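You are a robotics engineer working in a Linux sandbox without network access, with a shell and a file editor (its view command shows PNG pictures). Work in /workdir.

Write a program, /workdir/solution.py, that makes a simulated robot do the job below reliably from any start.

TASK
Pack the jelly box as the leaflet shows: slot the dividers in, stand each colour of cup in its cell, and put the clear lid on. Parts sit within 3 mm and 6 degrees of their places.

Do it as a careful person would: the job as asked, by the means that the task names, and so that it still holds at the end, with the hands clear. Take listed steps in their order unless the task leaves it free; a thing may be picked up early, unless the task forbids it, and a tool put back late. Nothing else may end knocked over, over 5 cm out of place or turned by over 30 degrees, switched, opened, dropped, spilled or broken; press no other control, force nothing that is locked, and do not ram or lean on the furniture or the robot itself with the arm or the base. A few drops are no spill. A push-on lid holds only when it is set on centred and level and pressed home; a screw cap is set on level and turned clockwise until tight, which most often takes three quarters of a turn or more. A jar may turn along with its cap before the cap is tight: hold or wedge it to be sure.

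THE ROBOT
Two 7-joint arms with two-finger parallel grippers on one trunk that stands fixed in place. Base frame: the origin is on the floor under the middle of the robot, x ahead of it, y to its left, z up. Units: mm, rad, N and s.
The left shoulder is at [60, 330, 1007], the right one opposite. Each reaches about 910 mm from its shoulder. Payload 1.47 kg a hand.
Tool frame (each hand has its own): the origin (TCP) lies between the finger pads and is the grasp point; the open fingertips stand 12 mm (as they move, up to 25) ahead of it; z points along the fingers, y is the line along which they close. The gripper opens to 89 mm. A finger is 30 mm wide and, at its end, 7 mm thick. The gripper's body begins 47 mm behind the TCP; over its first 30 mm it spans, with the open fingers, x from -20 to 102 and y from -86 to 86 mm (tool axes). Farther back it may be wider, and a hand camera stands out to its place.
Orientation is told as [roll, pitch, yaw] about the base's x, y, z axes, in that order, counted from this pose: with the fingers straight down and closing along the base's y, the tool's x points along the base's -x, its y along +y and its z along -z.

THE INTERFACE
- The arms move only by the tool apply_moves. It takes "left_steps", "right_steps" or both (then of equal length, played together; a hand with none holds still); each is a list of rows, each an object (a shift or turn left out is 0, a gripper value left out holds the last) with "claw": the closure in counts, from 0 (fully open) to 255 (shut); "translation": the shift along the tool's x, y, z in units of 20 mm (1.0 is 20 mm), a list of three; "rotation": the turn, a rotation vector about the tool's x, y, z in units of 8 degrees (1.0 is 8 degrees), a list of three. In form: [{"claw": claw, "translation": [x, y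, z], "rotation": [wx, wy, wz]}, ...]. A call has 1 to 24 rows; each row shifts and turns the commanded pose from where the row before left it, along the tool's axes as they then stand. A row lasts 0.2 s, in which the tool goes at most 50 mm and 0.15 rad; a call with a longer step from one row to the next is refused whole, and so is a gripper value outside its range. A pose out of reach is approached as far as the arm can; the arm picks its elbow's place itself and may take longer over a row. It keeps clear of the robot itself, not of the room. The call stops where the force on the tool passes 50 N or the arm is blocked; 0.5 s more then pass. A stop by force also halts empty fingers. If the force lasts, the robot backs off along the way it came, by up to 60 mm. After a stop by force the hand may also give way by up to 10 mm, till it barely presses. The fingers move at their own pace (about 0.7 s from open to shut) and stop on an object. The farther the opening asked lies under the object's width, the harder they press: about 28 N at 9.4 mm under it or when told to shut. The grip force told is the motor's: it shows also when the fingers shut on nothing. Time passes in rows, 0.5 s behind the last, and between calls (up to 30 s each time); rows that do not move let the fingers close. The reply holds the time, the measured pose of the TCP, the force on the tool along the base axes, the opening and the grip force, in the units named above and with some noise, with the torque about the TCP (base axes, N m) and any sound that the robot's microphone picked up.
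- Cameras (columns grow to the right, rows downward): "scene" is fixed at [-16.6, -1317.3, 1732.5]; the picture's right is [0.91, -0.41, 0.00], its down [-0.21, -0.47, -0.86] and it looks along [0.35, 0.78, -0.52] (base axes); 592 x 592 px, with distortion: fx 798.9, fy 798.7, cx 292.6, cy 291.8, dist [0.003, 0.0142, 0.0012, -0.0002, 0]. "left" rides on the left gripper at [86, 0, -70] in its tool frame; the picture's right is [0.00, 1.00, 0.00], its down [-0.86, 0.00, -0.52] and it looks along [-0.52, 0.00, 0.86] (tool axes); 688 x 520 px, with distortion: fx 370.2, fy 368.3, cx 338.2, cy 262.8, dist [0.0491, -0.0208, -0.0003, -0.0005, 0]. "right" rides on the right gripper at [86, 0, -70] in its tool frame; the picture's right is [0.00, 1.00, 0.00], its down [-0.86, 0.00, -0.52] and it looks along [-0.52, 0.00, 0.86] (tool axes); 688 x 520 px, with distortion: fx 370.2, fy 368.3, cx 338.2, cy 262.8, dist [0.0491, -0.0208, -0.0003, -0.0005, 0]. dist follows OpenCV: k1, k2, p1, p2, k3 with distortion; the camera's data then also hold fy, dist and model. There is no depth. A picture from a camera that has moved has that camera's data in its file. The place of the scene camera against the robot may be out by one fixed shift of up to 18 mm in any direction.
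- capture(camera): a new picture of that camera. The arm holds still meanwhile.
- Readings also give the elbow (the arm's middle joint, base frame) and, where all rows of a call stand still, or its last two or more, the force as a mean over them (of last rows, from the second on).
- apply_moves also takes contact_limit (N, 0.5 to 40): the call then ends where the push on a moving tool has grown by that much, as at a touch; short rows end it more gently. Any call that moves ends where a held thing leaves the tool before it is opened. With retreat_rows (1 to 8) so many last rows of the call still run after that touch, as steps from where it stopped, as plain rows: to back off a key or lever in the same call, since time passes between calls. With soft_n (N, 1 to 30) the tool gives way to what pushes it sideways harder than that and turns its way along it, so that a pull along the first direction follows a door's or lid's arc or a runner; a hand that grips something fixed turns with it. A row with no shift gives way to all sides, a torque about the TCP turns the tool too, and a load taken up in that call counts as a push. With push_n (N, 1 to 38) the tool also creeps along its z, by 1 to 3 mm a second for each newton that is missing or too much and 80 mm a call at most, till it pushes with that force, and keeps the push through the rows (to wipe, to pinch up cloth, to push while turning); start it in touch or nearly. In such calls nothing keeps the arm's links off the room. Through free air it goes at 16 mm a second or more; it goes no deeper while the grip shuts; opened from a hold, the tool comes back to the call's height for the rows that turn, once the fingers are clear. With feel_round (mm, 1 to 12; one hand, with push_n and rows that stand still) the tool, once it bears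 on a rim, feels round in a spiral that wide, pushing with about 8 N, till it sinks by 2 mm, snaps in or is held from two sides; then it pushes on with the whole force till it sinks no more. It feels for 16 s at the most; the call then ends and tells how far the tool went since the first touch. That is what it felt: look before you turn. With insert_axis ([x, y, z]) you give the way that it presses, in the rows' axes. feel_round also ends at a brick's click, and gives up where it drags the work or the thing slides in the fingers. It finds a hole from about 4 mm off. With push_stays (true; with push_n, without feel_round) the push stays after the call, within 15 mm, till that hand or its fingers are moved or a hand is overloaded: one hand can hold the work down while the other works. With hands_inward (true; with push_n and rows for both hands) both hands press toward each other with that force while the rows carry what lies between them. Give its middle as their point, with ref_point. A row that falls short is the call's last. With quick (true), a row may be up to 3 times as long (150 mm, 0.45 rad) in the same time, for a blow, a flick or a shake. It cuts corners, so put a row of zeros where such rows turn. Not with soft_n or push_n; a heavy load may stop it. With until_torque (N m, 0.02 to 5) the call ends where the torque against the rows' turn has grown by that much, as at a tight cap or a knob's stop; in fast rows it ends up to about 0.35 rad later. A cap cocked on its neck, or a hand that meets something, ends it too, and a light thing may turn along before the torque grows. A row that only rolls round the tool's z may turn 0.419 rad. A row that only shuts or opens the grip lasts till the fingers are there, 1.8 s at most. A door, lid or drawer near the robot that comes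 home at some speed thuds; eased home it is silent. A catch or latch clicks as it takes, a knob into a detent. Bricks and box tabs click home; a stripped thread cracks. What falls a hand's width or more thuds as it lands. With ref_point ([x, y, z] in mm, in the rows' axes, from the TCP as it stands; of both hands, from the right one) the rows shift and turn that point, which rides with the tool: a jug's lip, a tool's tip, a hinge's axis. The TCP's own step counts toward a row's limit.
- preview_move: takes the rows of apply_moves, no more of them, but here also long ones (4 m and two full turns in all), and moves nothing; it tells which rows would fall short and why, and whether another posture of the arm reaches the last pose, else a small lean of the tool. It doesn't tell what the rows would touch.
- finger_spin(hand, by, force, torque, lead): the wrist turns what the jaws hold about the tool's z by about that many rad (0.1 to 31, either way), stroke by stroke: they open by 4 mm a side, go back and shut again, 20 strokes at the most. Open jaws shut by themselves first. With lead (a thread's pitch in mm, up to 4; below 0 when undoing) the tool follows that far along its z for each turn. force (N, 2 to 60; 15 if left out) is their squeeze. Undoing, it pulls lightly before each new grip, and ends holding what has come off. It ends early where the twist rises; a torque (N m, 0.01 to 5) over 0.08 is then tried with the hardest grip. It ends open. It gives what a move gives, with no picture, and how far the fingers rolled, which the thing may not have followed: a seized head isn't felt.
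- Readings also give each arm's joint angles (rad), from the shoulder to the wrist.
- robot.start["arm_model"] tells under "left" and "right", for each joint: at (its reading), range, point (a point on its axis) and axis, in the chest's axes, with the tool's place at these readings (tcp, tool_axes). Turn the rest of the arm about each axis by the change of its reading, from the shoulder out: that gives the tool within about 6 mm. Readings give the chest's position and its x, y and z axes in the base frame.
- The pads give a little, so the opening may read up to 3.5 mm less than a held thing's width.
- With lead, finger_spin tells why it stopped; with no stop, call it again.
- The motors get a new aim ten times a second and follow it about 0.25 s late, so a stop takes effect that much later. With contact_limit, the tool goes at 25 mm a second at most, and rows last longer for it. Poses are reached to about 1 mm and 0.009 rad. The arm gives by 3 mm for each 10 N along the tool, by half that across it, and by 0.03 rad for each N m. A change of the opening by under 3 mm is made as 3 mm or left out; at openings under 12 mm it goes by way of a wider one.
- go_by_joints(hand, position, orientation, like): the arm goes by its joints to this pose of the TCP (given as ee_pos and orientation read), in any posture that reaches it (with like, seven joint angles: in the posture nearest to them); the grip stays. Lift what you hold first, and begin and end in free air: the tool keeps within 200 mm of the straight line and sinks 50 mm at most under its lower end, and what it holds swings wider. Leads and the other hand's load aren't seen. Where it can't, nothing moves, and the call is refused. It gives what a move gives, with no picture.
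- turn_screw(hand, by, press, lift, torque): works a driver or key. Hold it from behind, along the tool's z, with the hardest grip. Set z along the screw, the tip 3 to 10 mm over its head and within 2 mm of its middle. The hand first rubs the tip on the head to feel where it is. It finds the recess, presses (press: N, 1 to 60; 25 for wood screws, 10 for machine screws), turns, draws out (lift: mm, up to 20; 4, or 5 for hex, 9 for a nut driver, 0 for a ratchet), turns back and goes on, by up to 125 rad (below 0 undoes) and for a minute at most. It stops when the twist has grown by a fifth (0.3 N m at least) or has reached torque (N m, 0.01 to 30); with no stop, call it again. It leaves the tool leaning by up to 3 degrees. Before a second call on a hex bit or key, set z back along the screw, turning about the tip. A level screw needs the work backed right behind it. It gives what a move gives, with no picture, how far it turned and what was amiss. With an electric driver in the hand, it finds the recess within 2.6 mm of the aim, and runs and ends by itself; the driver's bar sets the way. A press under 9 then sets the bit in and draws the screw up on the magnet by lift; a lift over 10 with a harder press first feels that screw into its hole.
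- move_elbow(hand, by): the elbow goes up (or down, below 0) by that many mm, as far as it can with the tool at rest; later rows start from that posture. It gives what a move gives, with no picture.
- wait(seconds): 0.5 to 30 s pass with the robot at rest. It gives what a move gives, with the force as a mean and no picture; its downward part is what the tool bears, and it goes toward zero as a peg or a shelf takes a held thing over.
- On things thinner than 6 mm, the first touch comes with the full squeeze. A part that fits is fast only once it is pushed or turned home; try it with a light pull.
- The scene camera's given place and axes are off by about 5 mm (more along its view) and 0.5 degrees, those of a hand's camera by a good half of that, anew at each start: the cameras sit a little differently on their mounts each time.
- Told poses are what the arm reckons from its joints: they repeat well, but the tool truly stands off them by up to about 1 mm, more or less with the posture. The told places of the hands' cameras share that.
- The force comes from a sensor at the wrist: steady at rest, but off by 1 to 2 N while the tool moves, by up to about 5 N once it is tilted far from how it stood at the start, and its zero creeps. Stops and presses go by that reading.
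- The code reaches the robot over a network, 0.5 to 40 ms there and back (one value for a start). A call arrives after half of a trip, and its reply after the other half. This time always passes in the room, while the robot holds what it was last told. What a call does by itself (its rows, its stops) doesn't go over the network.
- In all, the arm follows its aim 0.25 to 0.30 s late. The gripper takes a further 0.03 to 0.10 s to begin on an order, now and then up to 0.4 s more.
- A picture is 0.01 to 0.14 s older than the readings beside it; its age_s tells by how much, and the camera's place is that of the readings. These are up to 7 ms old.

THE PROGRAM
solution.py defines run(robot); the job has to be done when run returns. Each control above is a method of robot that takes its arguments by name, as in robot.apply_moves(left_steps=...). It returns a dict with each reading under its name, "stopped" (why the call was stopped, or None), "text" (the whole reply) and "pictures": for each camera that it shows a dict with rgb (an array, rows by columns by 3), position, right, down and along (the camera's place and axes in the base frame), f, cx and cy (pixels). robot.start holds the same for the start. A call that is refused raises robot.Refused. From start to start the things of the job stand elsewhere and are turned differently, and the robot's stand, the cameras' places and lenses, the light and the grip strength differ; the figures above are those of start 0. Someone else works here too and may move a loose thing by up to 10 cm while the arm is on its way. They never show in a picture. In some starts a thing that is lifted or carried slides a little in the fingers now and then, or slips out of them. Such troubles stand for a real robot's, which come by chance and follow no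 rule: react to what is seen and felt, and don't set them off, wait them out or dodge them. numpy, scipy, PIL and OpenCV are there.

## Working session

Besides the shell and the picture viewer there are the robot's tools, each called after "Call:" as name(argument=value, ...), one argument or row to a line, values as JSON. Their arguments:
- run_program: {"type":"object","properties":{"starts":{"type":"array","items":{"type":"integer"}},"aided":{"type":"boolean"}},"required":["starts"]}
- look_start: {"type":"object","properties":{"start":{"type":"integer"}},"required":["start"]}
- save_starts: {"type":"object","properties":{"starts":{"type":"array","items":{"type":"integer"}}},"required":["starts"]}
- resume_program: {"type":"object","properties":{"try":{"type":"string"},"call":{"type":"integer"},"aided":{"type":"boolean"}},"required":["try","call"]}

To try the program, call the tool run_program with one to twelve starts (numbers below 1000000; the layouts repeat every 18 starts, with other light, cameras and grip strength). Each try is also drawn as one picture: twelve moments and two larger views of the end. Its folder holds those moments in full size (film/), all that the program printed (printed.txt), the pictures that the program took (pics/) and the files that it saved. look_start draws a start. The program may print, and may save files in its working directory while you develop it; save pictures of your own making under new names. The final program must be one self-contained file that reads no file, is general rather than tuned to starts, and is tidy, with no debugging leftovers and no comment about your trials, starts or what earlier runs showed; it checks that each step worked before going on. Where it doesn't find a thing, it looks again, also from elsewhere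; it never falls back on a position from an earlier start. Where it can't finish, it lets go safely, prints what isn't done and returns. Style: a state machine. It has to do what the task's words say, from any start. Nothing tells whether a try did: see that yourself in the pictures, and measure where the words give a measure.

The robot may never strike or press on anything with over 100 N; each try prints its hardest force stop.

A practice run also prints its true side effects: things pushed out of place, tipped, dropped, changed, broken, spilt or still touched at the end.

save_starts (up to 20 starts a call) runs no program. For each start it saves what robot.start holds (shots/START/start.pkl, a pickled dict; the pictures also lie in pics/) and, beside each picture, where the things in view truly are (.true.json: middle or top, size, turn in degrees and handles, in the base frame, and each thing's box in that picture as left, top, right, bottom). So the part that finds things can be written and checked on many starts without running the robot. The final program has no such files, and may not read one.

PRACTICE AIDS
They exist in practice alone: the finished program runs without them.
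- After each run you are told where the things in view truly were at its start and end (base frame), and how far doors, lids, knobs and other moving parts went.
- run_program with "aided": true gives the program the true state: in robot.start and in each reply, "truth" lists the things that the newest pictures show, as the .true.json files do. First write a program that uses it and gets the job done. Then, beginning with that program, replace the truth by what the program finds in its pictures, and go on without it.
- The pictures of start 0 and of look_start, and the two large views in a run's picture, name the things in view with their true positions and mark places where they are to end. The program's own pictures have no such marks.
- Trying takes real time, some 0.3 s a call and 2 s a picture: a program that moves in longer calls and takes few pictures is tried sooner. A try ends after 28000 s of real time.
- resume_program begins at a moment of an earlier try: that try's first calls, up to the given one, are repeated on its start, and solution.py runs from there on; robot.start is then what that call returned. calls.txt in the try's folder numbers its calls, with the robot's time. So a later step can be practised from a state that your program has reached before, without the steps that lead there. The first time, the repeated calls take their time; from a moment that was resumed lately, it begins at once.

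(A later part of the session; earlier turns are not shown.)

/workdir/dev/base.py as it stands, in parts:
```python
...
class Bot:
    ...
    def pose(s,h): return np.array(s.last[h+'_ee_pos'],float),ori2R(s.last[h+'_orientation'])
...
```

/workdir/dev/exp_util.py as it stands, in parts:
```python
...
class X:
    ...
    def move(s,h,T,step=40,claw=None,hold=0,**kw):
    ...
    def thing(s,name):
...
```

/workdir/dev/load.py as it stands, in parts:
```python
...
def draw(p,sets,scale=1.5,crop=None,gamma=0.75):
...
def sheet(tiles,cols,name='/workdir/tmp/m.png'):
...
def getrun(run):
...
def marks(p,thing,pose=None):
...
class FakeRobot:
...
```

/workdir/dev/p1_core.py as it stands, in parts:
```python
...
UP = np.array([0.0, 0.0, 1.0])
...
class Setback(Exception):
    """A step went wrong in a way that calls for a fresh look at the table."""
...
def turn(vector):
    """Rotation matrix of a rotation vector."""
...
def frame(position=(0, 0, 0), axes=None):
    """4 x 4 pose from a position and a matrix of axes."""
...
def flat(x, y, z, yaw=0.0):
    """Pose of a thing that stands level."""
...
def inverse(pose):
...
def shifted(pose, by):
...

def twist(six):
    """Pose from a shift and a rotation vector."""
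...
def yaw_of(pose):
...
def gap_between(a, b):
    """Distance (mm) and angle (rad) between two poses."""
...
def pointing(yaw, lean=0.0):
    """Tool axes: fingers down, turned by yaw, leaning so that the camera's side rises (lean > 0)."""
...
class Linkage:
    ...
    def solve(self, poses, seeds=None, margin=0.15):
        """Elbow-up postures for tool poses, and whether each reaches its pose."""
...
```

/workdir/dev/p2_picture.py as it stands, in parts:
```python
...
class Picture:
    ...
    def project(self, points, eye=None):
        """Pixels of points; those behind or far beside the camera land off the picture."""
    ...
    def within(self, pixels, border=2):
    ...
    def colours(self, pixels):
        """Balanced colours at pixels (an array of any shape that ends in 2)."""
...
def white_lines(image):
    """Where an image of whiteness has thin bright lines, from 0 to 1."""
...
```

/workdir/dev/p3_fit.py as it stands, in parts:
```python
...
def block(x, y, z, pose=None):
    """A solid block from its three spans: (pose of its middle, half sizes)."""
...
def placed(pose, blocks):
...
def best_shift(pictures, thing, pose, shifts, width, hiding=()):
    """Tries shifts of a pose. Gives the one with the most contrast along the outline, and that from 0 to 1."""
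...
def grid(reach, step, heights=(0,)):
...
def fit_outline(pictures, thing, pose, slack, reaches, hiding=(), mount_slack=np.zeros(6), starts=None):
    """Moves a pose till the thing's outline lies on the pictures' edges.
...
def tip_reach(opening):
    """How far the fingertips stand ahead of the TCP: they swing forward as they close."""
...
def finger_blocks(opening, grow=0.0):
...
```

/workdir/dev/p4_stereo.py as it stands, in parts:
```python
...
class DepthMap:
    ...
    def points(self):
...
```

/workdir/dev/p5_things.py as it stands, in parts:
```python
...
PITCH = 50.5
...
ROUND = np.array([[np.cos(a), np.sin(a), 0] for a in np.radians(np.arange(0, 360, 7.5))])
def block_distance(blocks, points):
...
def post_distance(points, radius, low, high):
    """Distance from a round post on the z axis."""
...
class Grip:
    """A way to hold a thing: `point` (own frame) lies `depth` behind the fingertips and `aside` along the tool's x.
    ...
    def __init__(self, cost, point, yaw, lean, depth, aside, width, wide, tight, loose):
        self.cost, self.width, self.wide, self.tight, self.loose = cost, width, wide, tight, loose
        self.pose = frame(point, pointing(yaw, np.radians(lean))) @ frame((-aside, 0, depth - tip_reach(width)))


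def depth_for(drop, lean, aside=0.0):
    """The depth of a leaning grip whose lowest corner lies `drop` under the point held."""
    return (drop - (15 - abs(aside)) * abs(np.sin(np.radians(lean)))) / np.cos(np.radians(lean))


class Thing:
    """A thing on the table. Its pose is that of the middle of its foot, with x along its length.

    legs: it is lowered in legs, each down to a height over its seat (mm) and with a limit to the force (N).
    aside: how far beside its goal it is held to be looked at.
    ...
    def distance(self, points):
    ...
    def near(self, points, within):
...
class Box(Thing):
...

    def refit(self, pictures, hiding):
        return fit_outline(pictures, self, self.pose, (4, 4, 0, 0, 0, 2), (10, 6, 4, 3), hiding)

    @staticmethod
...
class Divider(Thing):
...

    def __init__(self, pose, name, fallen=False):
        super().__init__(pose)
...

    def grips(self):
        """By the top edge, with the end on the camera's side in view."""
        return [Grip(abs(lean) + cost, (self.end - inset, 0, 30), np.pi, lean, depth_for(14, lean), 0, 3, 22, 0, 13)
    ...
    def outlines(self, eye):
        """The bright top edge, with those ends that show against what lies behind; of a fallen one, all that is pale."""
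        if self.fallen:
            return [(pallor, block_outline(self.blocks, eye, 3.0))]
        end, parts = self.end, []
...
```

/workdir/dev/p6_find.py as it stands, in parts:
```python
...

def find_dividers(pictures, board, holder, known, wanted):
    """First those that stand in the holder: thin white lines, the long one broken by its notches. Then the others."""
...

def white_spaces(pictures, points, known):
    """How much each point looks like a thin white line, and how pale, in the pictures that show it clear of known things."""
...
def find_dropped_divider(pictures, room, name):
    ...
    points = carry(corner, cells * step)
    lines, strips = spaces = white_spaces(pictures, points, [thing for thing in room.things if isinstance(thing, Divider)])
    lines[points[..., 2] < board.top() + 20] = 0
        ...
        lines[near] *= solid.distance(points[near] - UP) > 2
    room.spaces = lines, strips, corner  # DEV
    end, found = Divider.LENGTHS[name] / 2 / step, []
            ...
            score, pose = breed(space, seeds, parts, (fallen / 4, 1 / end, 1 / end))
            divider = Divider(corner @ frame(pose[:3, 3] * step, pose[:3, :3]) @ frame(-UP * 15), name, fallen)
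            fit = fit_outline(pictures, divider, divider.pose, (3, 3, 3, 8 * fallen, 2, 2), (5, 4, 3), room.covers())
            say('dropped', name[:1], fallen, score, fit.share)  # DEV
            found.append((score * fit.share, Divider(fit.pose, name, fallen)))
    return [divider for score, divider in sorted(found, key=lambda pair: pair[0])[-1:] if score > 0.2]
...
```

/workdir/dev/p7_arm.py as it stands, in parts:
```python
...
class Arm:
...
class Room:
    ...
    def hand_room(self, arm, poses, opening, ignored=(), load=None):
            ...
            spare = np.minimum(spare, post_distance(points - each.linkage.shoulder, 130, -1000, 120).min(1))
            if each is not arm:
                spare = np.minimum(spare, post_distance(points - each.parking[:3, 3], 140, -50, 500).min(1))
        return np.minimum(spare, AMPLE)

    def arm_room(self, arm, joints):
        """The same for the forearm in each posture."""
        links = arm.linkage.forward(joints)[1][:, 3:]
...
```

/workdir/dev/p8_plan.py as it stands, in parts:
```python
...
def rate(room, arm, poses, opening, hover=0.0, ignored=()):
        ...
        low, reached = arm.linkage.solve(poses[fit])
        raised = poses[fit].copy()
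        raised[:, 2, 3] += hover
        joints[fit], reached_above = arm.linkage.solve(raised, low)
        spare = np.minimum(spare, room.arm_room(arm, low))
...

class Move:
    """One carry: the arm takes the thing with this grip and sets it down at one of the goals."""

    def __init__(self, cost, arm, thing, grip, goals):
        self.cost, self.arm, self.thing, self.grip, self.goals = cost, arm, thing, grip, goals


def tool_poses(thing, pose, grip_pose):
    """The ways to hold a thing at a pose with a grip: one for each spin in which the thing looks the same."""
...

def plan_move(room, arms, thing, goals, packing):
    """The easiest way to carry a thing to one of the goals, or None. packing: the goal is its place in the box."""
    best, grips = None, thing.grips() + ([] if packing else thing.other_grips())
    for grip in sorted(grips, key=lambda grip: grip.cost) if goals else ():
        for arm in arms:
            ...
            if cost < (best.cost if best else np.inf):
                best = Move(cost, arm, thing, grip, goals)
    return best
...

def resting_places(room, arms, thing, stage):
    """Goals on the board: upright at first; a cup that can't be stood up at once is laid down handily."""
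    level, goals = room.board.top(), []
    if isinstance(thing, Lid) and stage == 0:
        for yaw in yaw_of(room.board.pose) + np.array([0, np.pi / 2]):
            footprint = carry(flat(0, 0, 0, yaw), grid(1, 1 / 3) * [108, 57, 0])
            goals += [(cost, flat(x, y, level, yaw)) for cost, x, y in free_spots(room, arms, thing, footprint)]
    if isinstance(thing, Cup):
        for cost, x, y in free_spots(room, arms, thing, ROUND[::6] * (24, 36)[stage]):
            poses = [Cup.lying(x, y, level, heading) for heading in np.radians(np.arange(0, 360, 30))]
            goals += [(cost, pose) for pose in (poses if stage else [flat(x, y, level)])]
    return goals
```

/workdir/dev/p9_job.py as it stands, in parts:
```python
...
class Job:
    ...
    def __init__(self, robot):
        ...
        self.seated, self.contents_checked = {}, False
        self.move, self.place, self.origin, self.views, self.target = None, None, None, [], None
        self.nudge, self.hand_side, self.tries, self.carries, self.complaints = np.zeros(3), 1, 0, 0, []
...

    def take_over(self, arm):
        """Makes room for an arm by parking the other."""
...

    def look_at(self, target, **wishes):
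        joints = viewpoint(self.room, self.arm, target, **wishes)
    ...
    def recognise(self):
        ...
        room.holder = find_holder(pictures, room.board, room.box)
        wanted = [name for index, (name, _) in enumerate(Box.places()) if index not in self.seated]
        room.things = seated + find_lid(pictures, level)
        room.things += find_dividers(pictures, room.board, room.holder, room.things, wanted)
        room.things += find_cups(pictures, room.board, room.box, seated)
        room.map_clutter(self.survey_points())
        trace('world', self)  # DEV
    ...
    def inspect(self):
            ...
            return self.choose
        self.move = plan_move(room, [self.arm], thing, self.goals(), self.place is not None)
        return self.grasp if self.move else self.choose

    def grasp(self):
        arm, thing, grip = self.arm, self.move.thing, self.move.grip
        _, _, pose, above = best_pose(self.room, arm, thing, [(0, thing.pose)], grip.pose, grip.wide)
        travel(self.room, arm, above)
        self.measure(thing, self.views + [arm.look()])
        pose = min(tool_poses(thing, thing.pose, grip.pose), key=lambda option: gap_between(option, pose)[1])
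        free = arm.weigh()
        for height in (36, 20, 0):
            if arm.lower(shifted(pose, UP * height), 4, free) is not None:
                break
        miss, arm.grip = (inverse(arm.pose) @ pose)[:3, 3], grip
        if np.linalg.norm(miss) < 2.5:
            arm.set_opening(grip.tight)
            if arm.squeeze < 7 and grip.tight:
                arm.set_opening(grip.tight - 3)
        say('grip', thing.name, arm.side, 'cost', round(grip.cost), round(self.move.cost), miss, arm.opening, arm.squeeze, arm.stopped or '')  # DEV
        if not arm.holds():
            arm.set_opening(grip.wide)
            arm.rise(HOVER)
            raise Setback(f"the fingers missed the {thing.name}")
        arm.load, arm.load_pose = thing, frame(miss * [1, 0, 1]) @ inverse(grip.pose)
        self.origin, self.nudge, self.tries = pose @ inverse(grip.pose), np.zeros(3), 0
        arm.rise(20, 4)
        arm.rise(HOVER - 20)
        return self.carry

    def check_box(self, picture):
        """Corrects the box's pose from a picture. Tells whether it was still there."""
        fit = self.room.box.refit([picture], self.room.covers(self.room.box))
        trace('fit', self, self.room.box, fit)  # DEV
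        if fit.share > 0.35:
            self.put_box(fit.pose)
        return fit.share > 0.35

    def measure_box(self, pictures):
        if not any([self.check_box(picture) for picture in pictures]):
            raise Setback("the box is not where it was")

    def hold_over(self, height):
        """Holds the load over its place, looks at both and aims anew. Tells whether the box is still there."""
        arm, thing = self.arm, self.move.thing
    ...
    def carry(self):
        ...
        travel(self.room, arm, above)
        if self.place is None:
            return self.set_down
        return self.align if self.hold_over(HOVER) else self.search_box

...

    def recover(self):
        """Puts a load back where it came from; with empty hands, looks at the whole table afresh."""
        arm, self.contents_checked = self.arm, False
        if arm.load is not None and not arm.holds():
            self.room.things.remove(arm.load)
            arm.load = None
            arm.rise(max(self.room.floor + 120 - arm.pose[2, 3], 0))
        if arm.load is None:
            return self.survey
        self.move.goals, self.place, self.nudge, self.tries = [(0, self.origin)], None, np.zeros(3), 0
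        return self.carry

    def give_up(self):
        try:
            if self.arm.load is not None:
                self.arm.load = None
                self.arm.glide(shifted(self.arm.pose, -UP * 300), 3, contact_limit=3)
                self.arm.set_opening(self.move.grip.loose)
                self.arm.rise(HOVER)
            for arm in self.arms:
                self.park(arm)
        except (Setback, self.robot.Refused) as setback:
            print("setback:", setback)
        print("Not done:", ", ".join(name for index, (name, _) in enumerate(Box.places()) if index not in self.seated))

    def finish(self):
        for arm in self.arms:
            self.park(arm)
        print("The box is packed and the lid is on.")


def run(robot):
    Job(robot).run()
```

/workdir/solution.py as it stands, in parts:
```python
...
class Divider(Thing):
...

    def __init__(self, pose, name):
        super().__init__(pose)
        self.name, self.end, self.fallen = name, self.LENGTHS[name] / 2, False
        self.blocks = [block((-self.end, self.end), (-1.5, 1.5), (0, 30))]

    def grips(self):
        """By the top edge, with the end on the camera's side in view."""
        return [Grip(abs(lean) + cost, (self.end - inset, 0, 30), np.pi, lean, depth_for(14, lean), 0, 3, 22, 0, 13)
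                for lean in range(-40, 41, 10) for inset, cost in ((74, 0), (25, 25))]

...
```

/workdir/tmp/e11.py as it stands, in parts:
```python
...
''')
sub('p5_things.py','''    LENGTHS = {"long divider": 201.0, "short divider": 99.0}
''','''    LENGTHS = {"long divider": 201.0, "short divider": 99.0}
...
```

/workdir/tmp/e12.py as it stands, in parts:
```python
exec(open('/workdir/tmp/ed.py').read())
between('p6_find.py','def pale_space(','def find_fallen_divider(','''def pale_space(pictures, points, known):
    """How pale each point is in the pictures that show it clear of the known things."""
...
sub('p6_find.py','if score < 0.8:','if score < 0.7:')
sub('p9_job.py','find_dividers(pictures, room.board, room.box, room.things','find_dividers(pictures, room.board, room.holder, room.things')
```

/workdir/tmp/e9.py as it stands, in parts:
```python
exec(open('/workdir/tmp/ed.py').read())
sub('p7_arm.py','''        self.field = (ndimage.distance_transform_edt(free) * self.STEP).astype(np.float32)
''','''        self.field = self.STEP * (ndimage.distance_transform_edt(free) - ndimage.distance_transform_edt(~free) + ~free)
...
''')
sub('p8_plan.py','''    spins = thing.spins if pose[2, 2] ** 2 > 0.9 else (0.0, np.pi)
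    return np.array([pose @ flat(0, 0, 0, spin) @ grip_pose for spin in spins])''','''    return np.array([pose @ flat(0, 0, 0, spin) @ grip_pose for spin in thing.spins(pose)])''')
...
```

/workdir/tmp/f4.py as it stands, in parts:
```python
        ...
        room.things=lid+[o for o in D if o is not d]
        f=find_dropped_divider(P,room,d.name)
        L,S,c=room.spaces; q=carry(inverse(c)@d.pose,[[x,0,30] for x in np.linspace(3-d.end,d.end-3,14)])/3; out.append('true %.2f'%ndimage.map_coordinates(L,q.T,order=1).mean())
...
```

```bash
cd /workdir && cat > tmp/a4.py <<'EOF'
exec(open('/workdir/dev/load.py').read())
R=pickle.load(open('/workdir/tmp/drops.pkl','rb'))
G=getrun('012_start35'); n=len(G['pics']); P=G['P'][n-24:n]; w=[e for e in G['events'] if e['kind']=='world'][-1]
f=find_box(P,w['box'][2,3]); print(f.pose[:3,3],np.degrees(yaw_of(f.pose)),f.share,w['box'][:3,3],[t for t in G['pics'][n-8]['truth'] if 'box' in t['name']][:1])
D=[Divider(p,n) for n,p in R[35]]; print([d.middle() for d in D])
d=Divider(flat(677,48,768,np.pi/2),'short divider'); T=[]
for p in P[::2]:
    u=p.project(np.array([[700,90,798.]]))[0].astype(int)
    if p.within(u,60): T.append(draw(p,[(marks(p,d)[::4],(0,0,255))],2,(max(u[0]-120,0),max(u[1]-70,0),u[0]+120,u[1]+70),1))
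sheet(T[:6],3)
EOF
python3 tmp/a4.py
```

```text
[727.8  96.4 769.4] 89.07718524195886 0.7792981326464906 [726.9  96.  769.4] [{'name': 'blue gift box base', 'centre': [728.0, 96.0, 784.0], 'size': [222.0, 120.0, 30.0], 'yaw': -91.0, 'tilt': 0, 'foot_top_z': [769.0, 799.0]}]
[array([728.,  96., 788.]), array([729., 147., 788.]), array([728.,  96., 788.]), array([ 656., -174.,  770.])]
```

View /workdir/tmp/m.png

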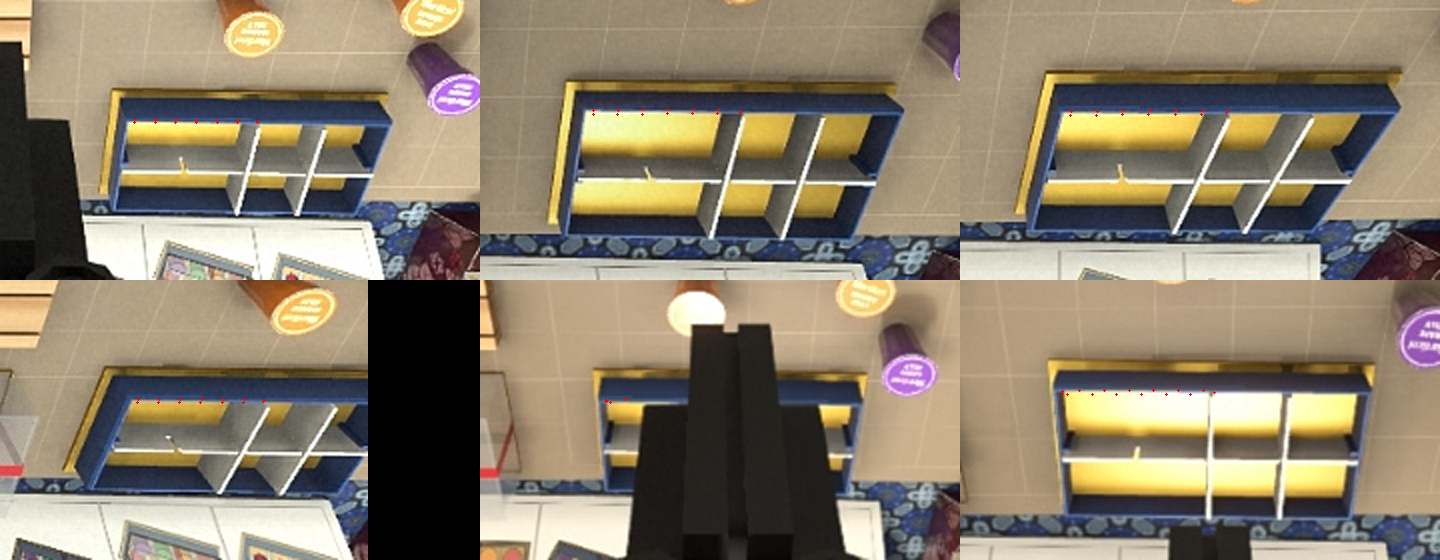

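```bash
cd /workdir && python3 - <<'EOF'
exec(open('/workdir/tmp/ed.py').read())
between('p6_find.py','def find_dividers(','def white_spaces','''def find_dividers(pictures, room, wanted):
    """Adds the dividers to the room's things, for the wanted places (name, pose): those in the holder, then the others."""
    missing = [name for name, _ in wanted if name in Divider.LENGTHS]
    for divider in dividers_in_holder(pictures, room.holder, list(missing)):
        room.things.append(divider)
        missing.remove(divider.name)
    for name, pose in wanted:
        if name in missing:
            fit = fit_outline(pictures, Divider(pose, name), pose, (1, 1, 1, 0, 0, 1), (3, 2), room.covers(room.box))
            say('in place', name[:1], fit.share)  # DEV
            if fit.share > 0.5:
                room.things.append(Divider(fit.pose, name))
                missing.remove(name)
    for name in missing:
        room.things += find_dropped_divider(pictures, room, name)


def dividers_in_holder(pictures, holder, names):
    """Thin white lines, the long one broken by its notches."""
    foot = holder.pose[2, 3] + 5
    view = TopView(pictures, foot + Divider.height, holder.pose[:2, 3] + [[-150], [150]], 1.5)
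    lines = white_lines(view.mean(whiteness)) * holder.holds(view.points)
    patterns = {"long divider": [(1, dashes((5, 46), (55, 99))), (-0.9, dashes((104, 108)))],
                "short divider": [(1, dashes((0, 48))), (-0.6, dashes((53, 60)))]}
    while names:
        found = []
        for name in sorted(set(names)):
            flanks = [(-0.3, patterns[name][0][1] + [0, side, 0]) for side in (-6, 6)]
            for score, x, y, yaw in view.matches(lines, patterns[name] + flanks)[:2]:
                divider = Divider(flat(x, y, foot, yaw), name)
                fit = fit_outline(pictures, divider, divider.pose, (4, 2, 2, 0, 0, 2), (4, 3))
                found.append((score * fit.share, Divider(fit.pose, name)))
        score, divider = max(found, key=lambda pair: pair[0])
        say(divider.name[:3], [round(float(s), 2) for s, d in found])  # DEV
        if score < 0.6:
            return
        names.remove(divider.name)
        lines[divider.distance(view.points - UP) < 3] = 0
        yield divider


''')
between('p6_find.py','    lines, strips = spaces = white_spaces','    room.spaces =','''    lines, strips = white_spaces(pictures, points, [thing for thing in room.things if isinstance(thing, Divider)])
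    lines[points[..., 2] < board.top() + 20] = 0
    boxed = room.box.near(points, 0)
    lines[boxed] *= room.box.distance(points[boxed]) > 4.5
''')
sub('p9_job.py','''        wanted = [name for index, (name, _) in enumerate(Box.places()) if index not in self.seated]
        room.things = seated + find_lid(pictures, level)
        room.things += find_dividers(pictures, room.board, room.holder, room.things, wanted)
''','''        room.things = seated + find_lid(pictures, level)
        find_dividers(pictures, room, [(name, self.goal_of(index)) for index, (name, _) in enumerate(Box.places())
                                       if index not in self.seated])
''')
s=open('/workdir/tmp/f4.py').read()
s=s.replace("        f=find_dropped","        out.append(str([round(float(fit_outline(P,Divider(box.pose@p,n),box.pose@p,(1,1,1,0,0,1),(3,2),room.covers(box)).share),2) for n,p in Box.places() if n==d.name]))\n        f=find_dropped")
open('/workdir/tmp/f4.py','w').write(s)
EOF
(python3 tmp/f4.py 19 22 24 26 > tmp/o1.txt & python3 tmp/f4.py 28 31 33 35 > tmp/o2.txt; wait); cat tmp/o1.txt tmp/o2.txt
```

```text
19 l 101 [0.08] L 0.21 0.29 F 0.40 0.53 true 0.04 => F [-1.  2. -3.] 14
19 s 10 [0.07, 0.09, 0.08] L 0.34 0.31 F 0.31 0.59 true 0.20
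19 s 0 [0.07, 0.09, 0.08] L 0.43 0.74 F 0.31 0.60 true 0.34 => L [-1. -1. -0.] 0
19 s 47 [0.07, 0.09, 0.08] L 0.28 0.36 F 0.37 0.57 true 0.01 => F [-1.  0.  0.] 2
22 l 8 [0.28] L 0.69 0.86 F 0.45 0.82 true 0.59 => L [-2. -1.  0.] 3
22 s 19 [0.12, 0.1, 0.1] L 0.69 0.87 F 0.33 0.56 true 0.66 => L [-1. -0.  1.] 4
22 s 127 [0.12, 0.1, 0.1] L 0.28 0.77 F 0.44 0.75 true 0.00 => F [ 1. -0.  1.] 3
22 s 90 [0.12, 0.1, 0.1] L 0.37 0.35 F 0.49 0.73 true 0.01 => F [-1. -0.  2.] 2
24 l 90 [0.04] L 0.29 0.73 F 0.48 0.96 true 0.00 => F [ 1. -1.  1.] 2
24 s 0 [0.11, 0.1, 0.1] L 0.66 0.95 F 0.41 0.65 true 0.61 => L [-0. -0.  0.] 0
24 s 15 [0.11, 0.1, 0.1] L 0.45 0.82 F 0.36 0.74 true 0.43 => L [ 4. -0. -0.] 15
24 s 90 [0.11, 0.1, 0.1] L 0.34 0.79 F 0.47 0.93 true 0.00 => F [ 1. -0.  1.] 4
26 l 90 [0.05] L 0.29 0.44 F 0.52 0.89 true 0.00 => F [-1. -0.  2.] 3
26 s 80 [0.09, 0.12, 0.04] L 0.40 0.61 F 0.51 0.82 true 0.04 => F [-0. -1.  2.] 2
26 s 44 [0.09, 0.12, 0.04] L 0.39 0.61 F 0.47 0.87 true 0.20 => F [-0. -1.  1.] 3
26 s 0 [0.09, 0.12, 0.04] L 0.74 0.95 F 0.30 0.62 true 0.73 => L [-0. -1.  1.] 0
28 l 5 [0.17] L 0.56 0.73 F 0.33 0.69 true 0.53 => L [ 8. -1. -0.] 5
28 s 14 [0.08, 0.13, 0.11] L 0.74 0.94 F 0.37 0.74 true 0.68 => L [ 1. -1. -2.] 2
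28 s 9 [0.08, 0.13, 0.11] L 0.54 0.86 F 0.33 0.52 true 0.53 => L [1. 0. 1.] 0
28 s 0 [0.08, 0.13, 0.11] L 0.76 0.86 F 0.32 0.76 true 0.70 => L [-1. -1.  3.] 1
31 l 0 [0.66] L 0.40 0.54 F 0.27 0.38 true 0.36 => L [ 0. -8. -2.] 1
31 s 94 [0.12, 0.13, 0.09] L 0.24 0.23 F 0.32 0.22 true 0.02
31 s 107 [0.12, 0.15, 0.09] L 0.23 0.29 F 0.48 0.67 true 0.00 => F [-0.  1.  3.] 1
31 s 90 [0.12, 0.15, 0.09] L 0.30 0.57 F 0.48 0.87 true 0.00 => F [-1. -0.  2.] 7
33 l 90 [0.07] L 0.24 0.41 F 0.51 0.93 true 0.05 => F [ 0. -0.  1.] 3
33 s 90 [0.1, 0.2, 0.1] L 0.33 0.44 F 0.57 0.94 true 0.00 => F [ 1. -1.  2.] 1
33 s 0 [0.1, 0.2, 0.1] L 0.62 0.91 F 0.35 0.74 true 0.63 => L [ 0. -0. -0.] 0
33 s 0 [0.1, 0.2, 0.1] L 0.75 0.96 F 0.35 0.69 true 0.75 => L [ 0. -1.  0.] 0
35 l 0 [0.93] L 0.62 0.93 F 0.37 0.51 true 0.56 => L [-0.  0.  1.] 0
35 s 0 [0.96, 0.16, 0.96] L 0.52 0.96 F 0.31 0.63 true 0.56 => L [-3. -1.  2.] 0
35 s 0 [0.96, 0.16, 0.96] L 0.49 0.94 F 0.31 0.63 true 0.53 => L [-2. -0.  2.] 0
35 s 90 [0.96, 0.16, 0.96] L 0.46 0.80 F 0.61 0.97 true 0.00 => F [-1.  0.  3.] 3
```

```bash
cd /workdir && cat > tmp/k1.py <<'EOF'
exec(open('/workdir/dev/load.py').read())
G=getrun('013_start7'); R=FakeRobot(G); arms=[Arm(R,'right'),Arm(R,'left')]
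base=frame(UP*15,turn([-np.pi/2,0,0]))
def ok(arm,P):
    q,r=arm.linkage.solve(np.array(P)); m=np.minimum(q-arm.linkage.low,arm.linkage.high-q).min(1)
    return ' '.join(f"{x:.1f}" if y else ' - ' for x,y in zip(m,r))
for giver,taker in (arms,arms[::-1]):
  o=giver.outward
  for x,y,yaw in ((430,0,0),(520,0,0),(600,0,0),(520,0,25),(520,0,-25),(450,0,25),(450,0,-25)):
    M=frame((x,y,895),turn(UP*np.radians(yaw*o))@turn([o*np.pi/4,0,0]))
    if o<0: M=M@flat(0,0,0,np.pi)
    g=[M@base@Grip(0,(0,0,1.5),cam,lean,1,0,30,0,0,0).pose for cam in (0,np.pi) for lean in (-20,0,20)]
    t=[M@flat(0,0,0,s)@Grip(0,(0,0,30),np.pi,lean,14,0,3,0,0,0).pose for s in (0,np.pi) for lean in (-40,-20,0,20,40)]
    print(giver.side[0],x,yaw,'giver camx',np.sign(g[0][0,0]),ok(giver,g[:3]),'|',ok(giver,g[3:]),'   taker camx',np.sign(t[2][0,0]),ok(taker,t[:5]),'|',ok(taker,t[5:]), g[1][:3,2])
EOF
python3 tmp/k1.py
```

```text
r 430 0 giver camx 1.0 1.1 0.8 0.7 | 0.1 0.2 0.1    taker camx -1.0 0.3 0.1 0.2 0.2 0.2 | 1.4 1.1 0.8 0.6 0.3 [ 0.   0.7 -0.7]
r 520 0 giver camx 1.0 1.5 1.1 0.9 | 0.2 0.2 0.1    taker camx -1.0 0.2 0.2 0.2 0.1 0.2 | 1.3 1.4 1.1 0.9 0.3 [ 0.   0.7 -0.7]
r 600 0 giver camx 1.0 1.3 1.4 1.1 | 0.2 0.1 0.1    taker camx -1.0 0.8 0.2 0.1 0.2  -  |  -  1.4 1.4 1.1 0.6 [ 0.   0.7 -0.7]
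r 520 25 giver camx 1.0 1.1 0.9 0.7 | 0.7 0.1 0.1    taker camx -1.0 0.9 0.7 0.4 0.3  -  |  -  1.3 1.4 1.1 0.9 [ 0.3  0.6 -0.7]
r 520 -25 giver camx 1.0 1.3 1.4 1.0 | 0.7 0.4 0.3    taker camx -1.0 0.8 0.6 0.1 0.2 0.2 | 1.4 1.0 0.9 0.6 0.2 [-0.3  0.6 -0.7]
r 450 25 giver camx 1.0 0.9 0.7 0.5 | 0.5 0.2 0.2    taker camx -1.0 0.7 0.7 0.5 0.4 0.3 | 1.1 1.5 1.1 0.8 0.7 [ 0.3  0.6 -0.7]
r 450 -25 giver camx 1.0 1.5 1.1 0.8 | 0.7 0.5 0.3    taker camx -1.0 0.6 0.4 0.1 0.1 0.2 | 1.1 0.8 0.7 0.4 0.2 [-0.3  0.6 -0.7]
l 430 0 giver camx -1.0 0.2 0.1 0.1 | 1.1 0.8 0.7    taker camx 1.0 1.4 1.1 0.8 0.6 0.3 | 0.3 0.1 0.2 0.2 0.2 [ 0.  -0.7 -0.7]
l 520 0 giver camx -1.0 0.2 0.1 0.2 | 1.5 1.1 0.9    taker camx 1.0 1.3 1.4 1.1 0.9 0.3 | 0.2 0.1 0.2 0.1 0.1 [ 0.  -0.7 -0.7]
l 600 0 giver camx -1.0 0.1 0.1 0.2 | 1.3 1.4 1.1    taker camx 1.0  -  1.4 1.4 1.1 0.6 | 0.8 0.1 0.2 0.2  -  [ 0.  -0.7 -0.7]
l 520 25 giver camx -1.0 0.6 0.1 0.2 | 1.1 0.9 0.6    taker camx 1.0  -  1.3 1.4 1.1 0.9 | 0.9 0.7 0.4 0.3  -  [ 0.3 -0.6 -0.7]
l 520 -25 giver camx -1.0 0.7 0.4 0.3 | 1.3 1.4 1.0    taker camx 1.0 1.4 1.0 0.9 0.6 0.2 | 0.8 0.6 0.2 0.2 0.1 [-0.3 -0.6 -0.7]
l 450 25 giver camx -1.0 0.5 0.2 0.2 | 0.9 0.7 0.5    taker camx 1.0 1.1 1.5 1.1 0.8 0.7 | 0.7 0.7 0.5 0.4 0.2 [ 0.3 -0.6 -0.7]
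l 450 -25 giver camx -1.0 0.7 0.5 0.3 | 1.5 1.1 0.8    taker camx 1.0 1.1 0.8 0.7 0.4 0.2 | 0.6 0.4 0.2 0.2 0.2 [-0.3 -0.6 -0.7]
```

```bash
cd /workdir && python3 - <<'EOF'
exec(open('/workdir/tmp/ed.py').read())
sub('p1_core.py','''def twist(six):''','''def raised(poses, height):
    """Tool poses moved up along their finger pads: the way by which the fingers come and go."""
    across, poses = poses[..., :3, 1], poses.copy()
    way = UP - across * across[..., 2:]
    poses[..., :3, 3] += height * way / np.linalg.norm(way, axis=-1, keepdims=True)
    return poses


def twist(six):''')
# things
sub('p5_things.py','''        self.pose = frame(point, pointing(yaw, np.radians(lean))) @ frame((-aside, 0, depth - tip_reach(width)))
''','''        self.pose = frame(point, pointing(yaw, np.radians(lean))) @ frame((-aside, 0, depth - tip_reach(width)))


class Pinch(Grip):
    """The fingertips take a divider that lies flat by its long edges. They first go on down till they touch the ground."""

    clearance = 2.0

    def __init__(self, cost, along, yaw, lean):
        super().__init__(cost, (along, 0, 1.5), yaw, lean, depth_for(3 - self.clearance, lean), 0, 30, 37, 25, 39)
        self.pose = frame(UP * 15, turn([-np.pi / 2, 0, 0])) @ self.pose
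''')
between('p5_things.py','    def __init__(self, pose, name, fallen=False):','    def grips(self):\n        """By the top edge','''    def __init__(self, pose, name):
        super().__init__(pose)
        self.name, self.end, self.long = name, self.LENGTHS[name] / 2, name == "long divider"
        self.blocks = [block((-self.end, self.end), (-1.5, 1.5), (0, 30))]

    def fallen(self):
        return self.tilt() > 0.55

''')
sub('p5_things.py','''    def refit(self, pictures, hiding):
        """If it doesn't fit where it was, it may have caught on something and stand higher or tipped."""
''','''    def pinches(self):
        """They leave room for the other hand's grip."""
        spots = ((25, 0), (0, 8), (85, 10)) if self.long else ((30, 0),)
        return [Pinch(cost + 2 * abs(lean), side * along, yaw, lean)
                for along, cost in spots for side in (-1, 1) for yaw in (0, np.pi) for lean in (0, 8, -8, 16, -16)]

    def notches(self, pictures, pose):
        """How plainly the pictures show the notches where a pose has them."""
        xs, zs = ((-PITCH, 0, PITCH), (19, 23, 27)) if self.long else ((0,), (3, 7, 11))
        spots = np.array([[[(x + shift + beside, 0, z) for x in xs for z in zs] for shift in range(-3, 4)] for beside in (-6, 0, 6)])
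        left, middle, right = np.concatenate([np.log(each.colours(each.project(carry(pose, spots))) + 12) for each in pictures], 2)
        return np.linalg.norm([middle - left, middle - right], axis=-1).min(0).mean(1).max()

    def refit_fallen(self, pictures, hiding):
        """What is nearly flat lies flat. Its notches tell which edge is its top."""
        pose, _ = best_shift(pictures, self, self.pose, grid(6, 2.0, (-4, 0, 4)), 3.0, hiding)
        fit = fit_outline(pictures, self, pose, (3, 3, 3, 8, 2, 2), (8, 6, 4, 3), hiding)
        normal = fit.pose[:3, 1] * np.sign(fit.pose[2, 1])
        self.off_flat = np.degrees(np.arccos(normal[2]))  # DEV
        if normal[2] > np.cos(0.06):
            fit.pose = frame(carry(fit.pose, UP * 15), turn(np.cross(normal, UP)) @ fit.pose[:3, :3]) @ frame(-UP * 15)
        say('fallen', self.off_flat, [round(float(self.notches(pictures, p)), 2) for p in (fit.pose, fit.pose @ self.OVERTURN)])  # DEV
        fit.pose = max(fit.pose, fit.pose @ self.OVERTURN, key=lambda option: self.notches(pictures, option))
        return fit

    def refit(self, pictures, hiding):
        """If it doesn't fit where it was, it may have caught on something and stand higher or tipped."""
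        if self.fallen():
            return self.refit_fallen(pictures, hiding)
''')
sub('p5_things.py','''        if self.fallen:
            return [(pallor''','''        if self.fallen():
            return [(pallor''')
sub('p6_find.py','''            divider = Divider(corner @ frame(pose[:3, 3] * step, pose[:3, :3]) @ frame(-UP * 15), name, fallen)
            fit = fit_outline(pictures, divider, divider.pose, (3, 3, 3, 8 * fallen, 2, 2), (5, 4, 3), room.covers())
''','''            divider = Divider(corner @ frame(pose[:3, 3] * step, pose[:3, :3]) @ frame(-UP * 15), name)
            if divider.tilt() > np.pi / 2:
                divider.pose = divider.pose @ divider.OVERTURN
            fit = fit_outline(pictures, divider, divider.pose, (3, 3, 3, 8 * divider.fallen(), 2, 2), (5, 4, 3), room.covers())
''')
sub('p6_find.py','Divider(fit.pose, name, fallen)','Divider(fit.pose, name)')
# room
sub('p7_arm.py','''            if each is not arm:
                spare = np.minimum(spare, post_distance(points - each.parking[:3, 3], 140, -50, 500).min(1))
''','''            if each is not arm:
                spare = np.minimum(spare, post_distance(points - each.parking[:3, 3], 140, -50, 500).min(1))
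                if each.load is not None and each.load not in ignored:
                    hand = placed(each.pose, HAND_BODY + finger_blocks(each.opening))
                    spare = np.minimum(spare, (block_distance(hand, points) - keep).min(1))
''')
# planner
sub('p8_plan.py','''        raised = poses[fit].copy()
        raised[:, 2, 3] += hover
        joints[fit], reached_above = arm.linkage.solve(raised, low)''','''        joints[fit], reached_above = arm.linkage.solve(raised(poses[fit], hover), low)''')
between('p8_plan.py','class Move:','def tool_poses','''class Move:
    """One carry: the arm takes the thing with the best of some grips and brings it to one of the goals."""

    def __init__(self, cost, arm, thing, grip, grips, goals):
        self.cost, self.arm, self.thing, self.grip, self.grips, self.goals = cost, arm, thing, grip, grips, goals


''')
sub('p8_plan.py','''def plan_move(room, arms, thing, goals, packing):
    """The easiest way to carry a thing to one of the goals, or None. packing: the goal is its place in the box."""
    best, grips = None, thing.grips() + ([] if packing else thing.other_grips())
''','''def plan_move(room, arms, thing, grips, goals):
    """The easiest way to carry a thing to one of the goals, or None."""
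    best = None
''')
sub('p8_plan.py','Move(cost, arm, thing, grip, goals)','Move(cost, arm, thing, grip, grips, goals)')
between('p8_plan.py','def resting_places',None,'''def resting_places(room, arms, thing, stage):
    """Goals on the board: upright at first; a cup that can't be stood up at once is laid down handily."""
    level, goals = room.board.top(), []
    if isinstance(thing, Cup):
        for cost, x, y in free_spots(room, arms, thing, ROUND[::6] * (24, 36)[stage]):
            poses = [Cup.lying(x, y, level, heading) for heading in np.radians(np.arange(0, 360, 30))]
            goals += [(cost, pose) for pose in (poses if stage else [flat(x, y, level)])]
    elif stage == 0:
        for yaw in yaw_of(room.board.pose) + np.array([0, np.pi / 2]):
            footprint = carry(flat(0, 0, 0, yaw), grid(1, 1 / 3) * thing.blocks[0][1])
            goals += [(cost, flat(x, y, level, yaw)) for cost, x, y in free_spots(room, arms, thing, footprint)]
    return goals


def meeting_places(room, giver):
    """Goals in the air between the arms, where a divider slants with its top edge toward the other hand."""
    slant = frame(axes=turn([giver.outward * np.pi / 4, 0, 0]))
    return [(0, flat(x, 0, room.floor + 125, np.radians(yaw) * giver.outward) @ slant) for x in (460, 520) for yaw in (0, -25)]
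''')
EOF
sed -n '/def choose/,/def sees/p' dev/p9_job.py
```

```text
    def choose(self):
        """Picks the next carry. Strays in or on the box come first."""
        room, places = self.room, self.room.box.places()
        step = next((step for step in STEPS if any(index not in self.seated for index in step)), None)
        if step is None:
            return self.finish
        wanted = [index for index in step if index not in self.seated]
        strays = [thing for thing in self.loose() if room.box.holds(carry(thing.pose, thing.skin())).any()]
        if step == STEPS[-1] and not self.contents_checked:
            if not strays:
                return self.check_contents
            wanted = []
        self.carries += 1
        if self.carries > 40:
            return self.give_up
        pool = strays or [thing for thing in self.loose() if any(places[index][0] == thing.name for index in wanted)]
        if not pool:
            raise Setback("not found: " + ", ".join(places[index][0] for index in wanted))
        if strays:
            wanted.sort(key=lambda index: np.linalg.norm(self.goal_of(index)[:3, 3] - strays[0].pose[:3, 3]))
        elif step == STEPS[1]:
            wanted.sort(key=lambda index: -self.goal_of(index)[0, 3])
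        for room.leeway in (0, 4, 8, 12):
            if self.plan(pool, wanted):
                return self.inspect
        room.leeway = 0
        raise Setback("no way to get hold of: " + ", ".join(thing.name for thing in pool))

    def plan(self, pool, wanted):
        """Plans to carry one of the things into the box if that can be done, else to a place from which it can."""
        room, places = self.room, self.room.box.places()
        for self.place in wanted:
            moves = [plan_move(room, self.arms, thing, [(0, self.goal_of(self.place))], True)
                     for thing in pool if thing.name == places[self.place][0]]
            if any(moves):
                self.move = min(filter(None, moves), key=lambda move: move.cost)
                return True
        self.place = None
        for stage in range(2):
            for thing in pool:
                self.move = plan_move(room, self.arms, thing, resting_places(room, self.arms, thing, stage), False)
                if self.move:
                    return True
        return False

    def sees(self, thing, pictures):
```

```bash
cd /workdir && python3 - <<'EOF'
exec(open('/workdir/tmp/ed.py').read())
between('p9_job.py','    def choose(self):','    def sees(self','''    def open_places(self):
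        """Those of the leaflet's first step that isn't done."""
        steps = [[index for index in step if index not in self.seated] for step in STEPS]
        return next(filter(None, steps), [])

    def choose(self):
        """Picks the next carry. Strays in or on the box come first."""
        room, places, wanted = self.room, Box.places(), self.open_places()
        if not wanted:
            return self.finish
        strays = [thing for thing in self.loose() if room.box.holds(carry(thing.pose, thing.skin())).any()]
        if wanted[0] in STEPS[-1] and not self.contents_checked:
            if not strays:
                return self.check_contents
            wanted = []
        self.carries += 1
        if self.carries > 40:
            return self.give_up
        pool = strays or [thing for thing in self.loose() if any(places[index][0] == thing.name for index in wanted)]
        if not pool:
            raise Setback("not found: " + ", ".join(places[index][0] for index in wanted))
        if strays:
            wanted.sort(key=lambda index: np.linalg.norm(self.goal_of(index)[:3, 3] - strays[0].pose[:3, 3]))
        elif wanted[0] in STEPS[1]:
            wanted.sort(key=lambda index: -self.goal_of(index)[0, 3])
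        if (self.plan_packing(self.arms, pool, wanted) or self.plan_resting(self.arms, pool) or self.plan_passing(pool)
                or self.plan_resting(self.arms, self.neighbours(pool))):
            return self.inspect
        raise Setback("no way to get hold of: " + ", ".join(thing.name for thing in pool))

    def adopt(self, options, place=None, passing=False):
        """Takes the easiest of some moves, each given as (arms, thing, grips, goals), if there is room for one."""
        for self.room.leeway in (0, 4, 8, 12):
            moves = [move for move in (plan_move(self.room, *option) for option in options) if move]
            if moves:
                self.move, self.place, self.passing = min(moves, key=lambda move: move.cost), place, passing
                return True
        self.room.leeway = 0
        return False

    def plan_packing(self, arms, pool, wanted):
        """Straight into the box."""
        return any(self.adopt([(arms, thing, thing.grips(), [(0, self.goal_of(index))])
                               for thing in pool if thing.name == Box.places()[index][0]], index) for index in wanted)

    def plan_resting(self, arms, pool):
        """To a place on the board where it is handier or out of the way."""
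        return any(self.adopt([(arms, thing, thing.grips() + thing.other_grips(), resting_places(self.room, self.arms, thing, stage))])
                   for stage in range(2) for thing in pool)

    def plan_passing(self, pool):
        """A divider that lies flat is taken by its edges and handed to the other hand."""
        return self.adopt([([arm], thing, thing.pinches(), meeting_places(self.room, arm))
                           for thing in pool if isinstance(thing, Divider) for arm in self.arms], passing=True)

    def neighbours(self, pool):
        """The loose things that may be in the fingers' way, nearest first."""
        skin = np.vstack([carry(thing.pose, thing.skin()) for thing in pool])
        gaps = {thing: thing.distance(skin).min() for thing in self.loose() if thing not in pool}
        return sorted([thing for thing in gaps if gaps[thing] < 35], key=gaps.get)

''')
sub('p9_job.py','plan_move(room, [self.arm], thing, self.goals(), self.place is not None)','plan_move(room, [self.arm], thing, self.move.grips, self.goals())')
between('p9_job.py','    def grasp(self):','    def check_box','''    def grasp(self):
        """Comes down on the thing, with a last look on the way unless the other hand holds it, and shuts the fingers."""
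        arm, thing, grip = self.arm, self.move.thing, self.move.grip
        _, _, pose, above = best_pose(self.room, arm, thing, [(0, thing.pose)], grip.pose, grip.wide)
        travel(self.room, arm, above)
        if self.other().load is None:
            self.measure(thing, self.views + [arm.look()])
        pose = min(tool_poses(thing, thing.pose, grip.pose), key=lambda option: gap_between(option, pose)[1])
        free = arm.weigh()
        clear = all(arm.lower(raised(pose, height), 4, free) is None for height in (36, 20, 0))
        if isinstance(grip, Pinch) and (not clear or arm.lower(raised(pose, -6), 2.5, free) is not None):
            say('touched', (inverse(arm.pose) @ pose)[:3, 3], arm.wrench - free)  # DEV
            pose = raised(pose, np.clip(arm.pose[2, 3] + grip.clearance - pose[2, 3], -4, 4))
        miss, arm.grip = (inverse(arm.pose) @ pose)[:3, 3], grip
        if np.hypot(*miss[:2]) < 2.5 and miss[2] < 2.5:
            arm.set_opening(grip.tight)
            if arm.squeeze < 7 and grip.tight:
                arm.set_opening(grip.tight - 3)
        say('grip', thing.name, arm.side, 'cost', round(grip.cost), round(self.move.cost), miss, arm.opening, arm.squeeze, arm.stopped or '')  # DEV
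        if not arm.holds():
            arm.set_opening(grip.wide)
            arm.glide(raised(arm.pose, HOVER), 15)
            raise Setback(f"the fingers missed the {thing.name}")
        arm.load, arm.load_pose = thing, frame(miss * [1, 0, 1]) @ inverse(grip.pose)
        self.origin, self.nudge, self.tries = pose @ inverse(grip.pose), np.zeros(3), 0
        return self.lift

    def lift(self):
        """Lifts the load clear, or has the other hand let go of it."""
        giver = self.other()
        if giver.load is None:
            self.arm.rise(20, 4)
            self.arm.rise(HOVER - 20)
        else:
            giver.load, self.origin = None, None
            giver.set_opening(giver.grip.loose)
            giver.glide(raised(giver.pose, HOVER), 8)
            self.park(giver)
        return self.carry

    def hand_over(self):
        """The other hand is to take the divider by its faces."""
        thing, taker = self.arm.carried(), self.other()
        if not (self.plan_packing([taker], [thing], self.open_places()) or self.plan_resting([taker], [thing])):
            raise Setback(f"the {taker.side} hand can't take the {thing.name} over")
        self.arm = taker
        taker.set_opening(self.move.grip.wide)
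        return self.grasp

''')
sub('p9_job.py','''        if self.place is None:
            return self.set_down
''','''        if self.passing:
            arm.glide(self.target, 15)
            return self.hand_over
        if self.place is None:
            return self.set_down
''')
between('p9_job.py','    def take_over(self, arm):','    def look_at','''    def other(self):
        return next(arm for arm in self.arms if arm is not self.arm)

    def take_over(self, arm):
        """Makes room for an arm by parking the other."""
        self.arm = arm
        self.park(self.other())

''')
sub('p9_job.py','self.move, self.place, self.origin, self.views, self.target = None, None, None, [], None','self.move, self.place, self.passing, self.origin, self.views, self.target = None, None, False, None, [], None')
between('p9_job.py','    def recover(self):','    def finish','''    def recover(self):
        """Puts a load back where it came from, or else on the board; with empty hands, looks at the whole table afresh."""
        self.contents_checked = False
        if self.arm.load is None and self.other().load is not None:
            self.take_over(self.other())
        arm = self.arm
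        if arm.load is not None and not arm.holds():
            self.room.things.remove(arm.load)
            arm.load = None
            arm.rise(max(self.room.floor + 120 - arm.pose[2, 3], 0))
        if arm.load is None:
            return self.survey
        goals = [(-20, self.origin)] * (self.origin is not None) + resting_places(self.room, self.arms, arm.load, 0)
        self.move, self.place, self.passing = Move(0, arm, arm.load, arm.grip, [], goals), None, False
        self.nudge, self.tries = np.zeros(3), 0
        return self.carry

    def give_up(self):
        try:
            for arm in self.arms:
                if arm.load is not None:
                    arm.load = None
                    arm.glide(shifted(arm.pose, -UP * 300), 3, contact_limit=3)
                    arm.set_opening(arm.grip.loose)
                    arm.rise(HOVER)
            for arm in self.arms:
                self.park(arm)
        except (Setback, self.robot.Refused) as setback:
            print("setback:", setback)
        print("Not done:", ", ".join(name for index, (name, _) in enumerate(Box.places()) if index not in self.seated))

''')
EOF
grep -n "self.move.grip" dev/p9_job.py
```

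```text
266:        self.arm.set_opening(self.move.grip.wide)
277:        self.move = plan_move(room, [self.arm], thing, self.move.grips, self.goals())
282:        arm, thing, grip = self.arm, self.move.thing, self.move.grip
326:        taker.set_opening(self.move.grip.wide)
355:        if self.room.hand_room(arm, self.target[None], self.move.grip.loose, (thing,))[0] < -1:
362:            self.room, arm, thing, self.goals(), inverse(arm.load_pose), self.move.grip.loose, (thing,))
421:        arm.set_opening(self.move.grip.loose)
```

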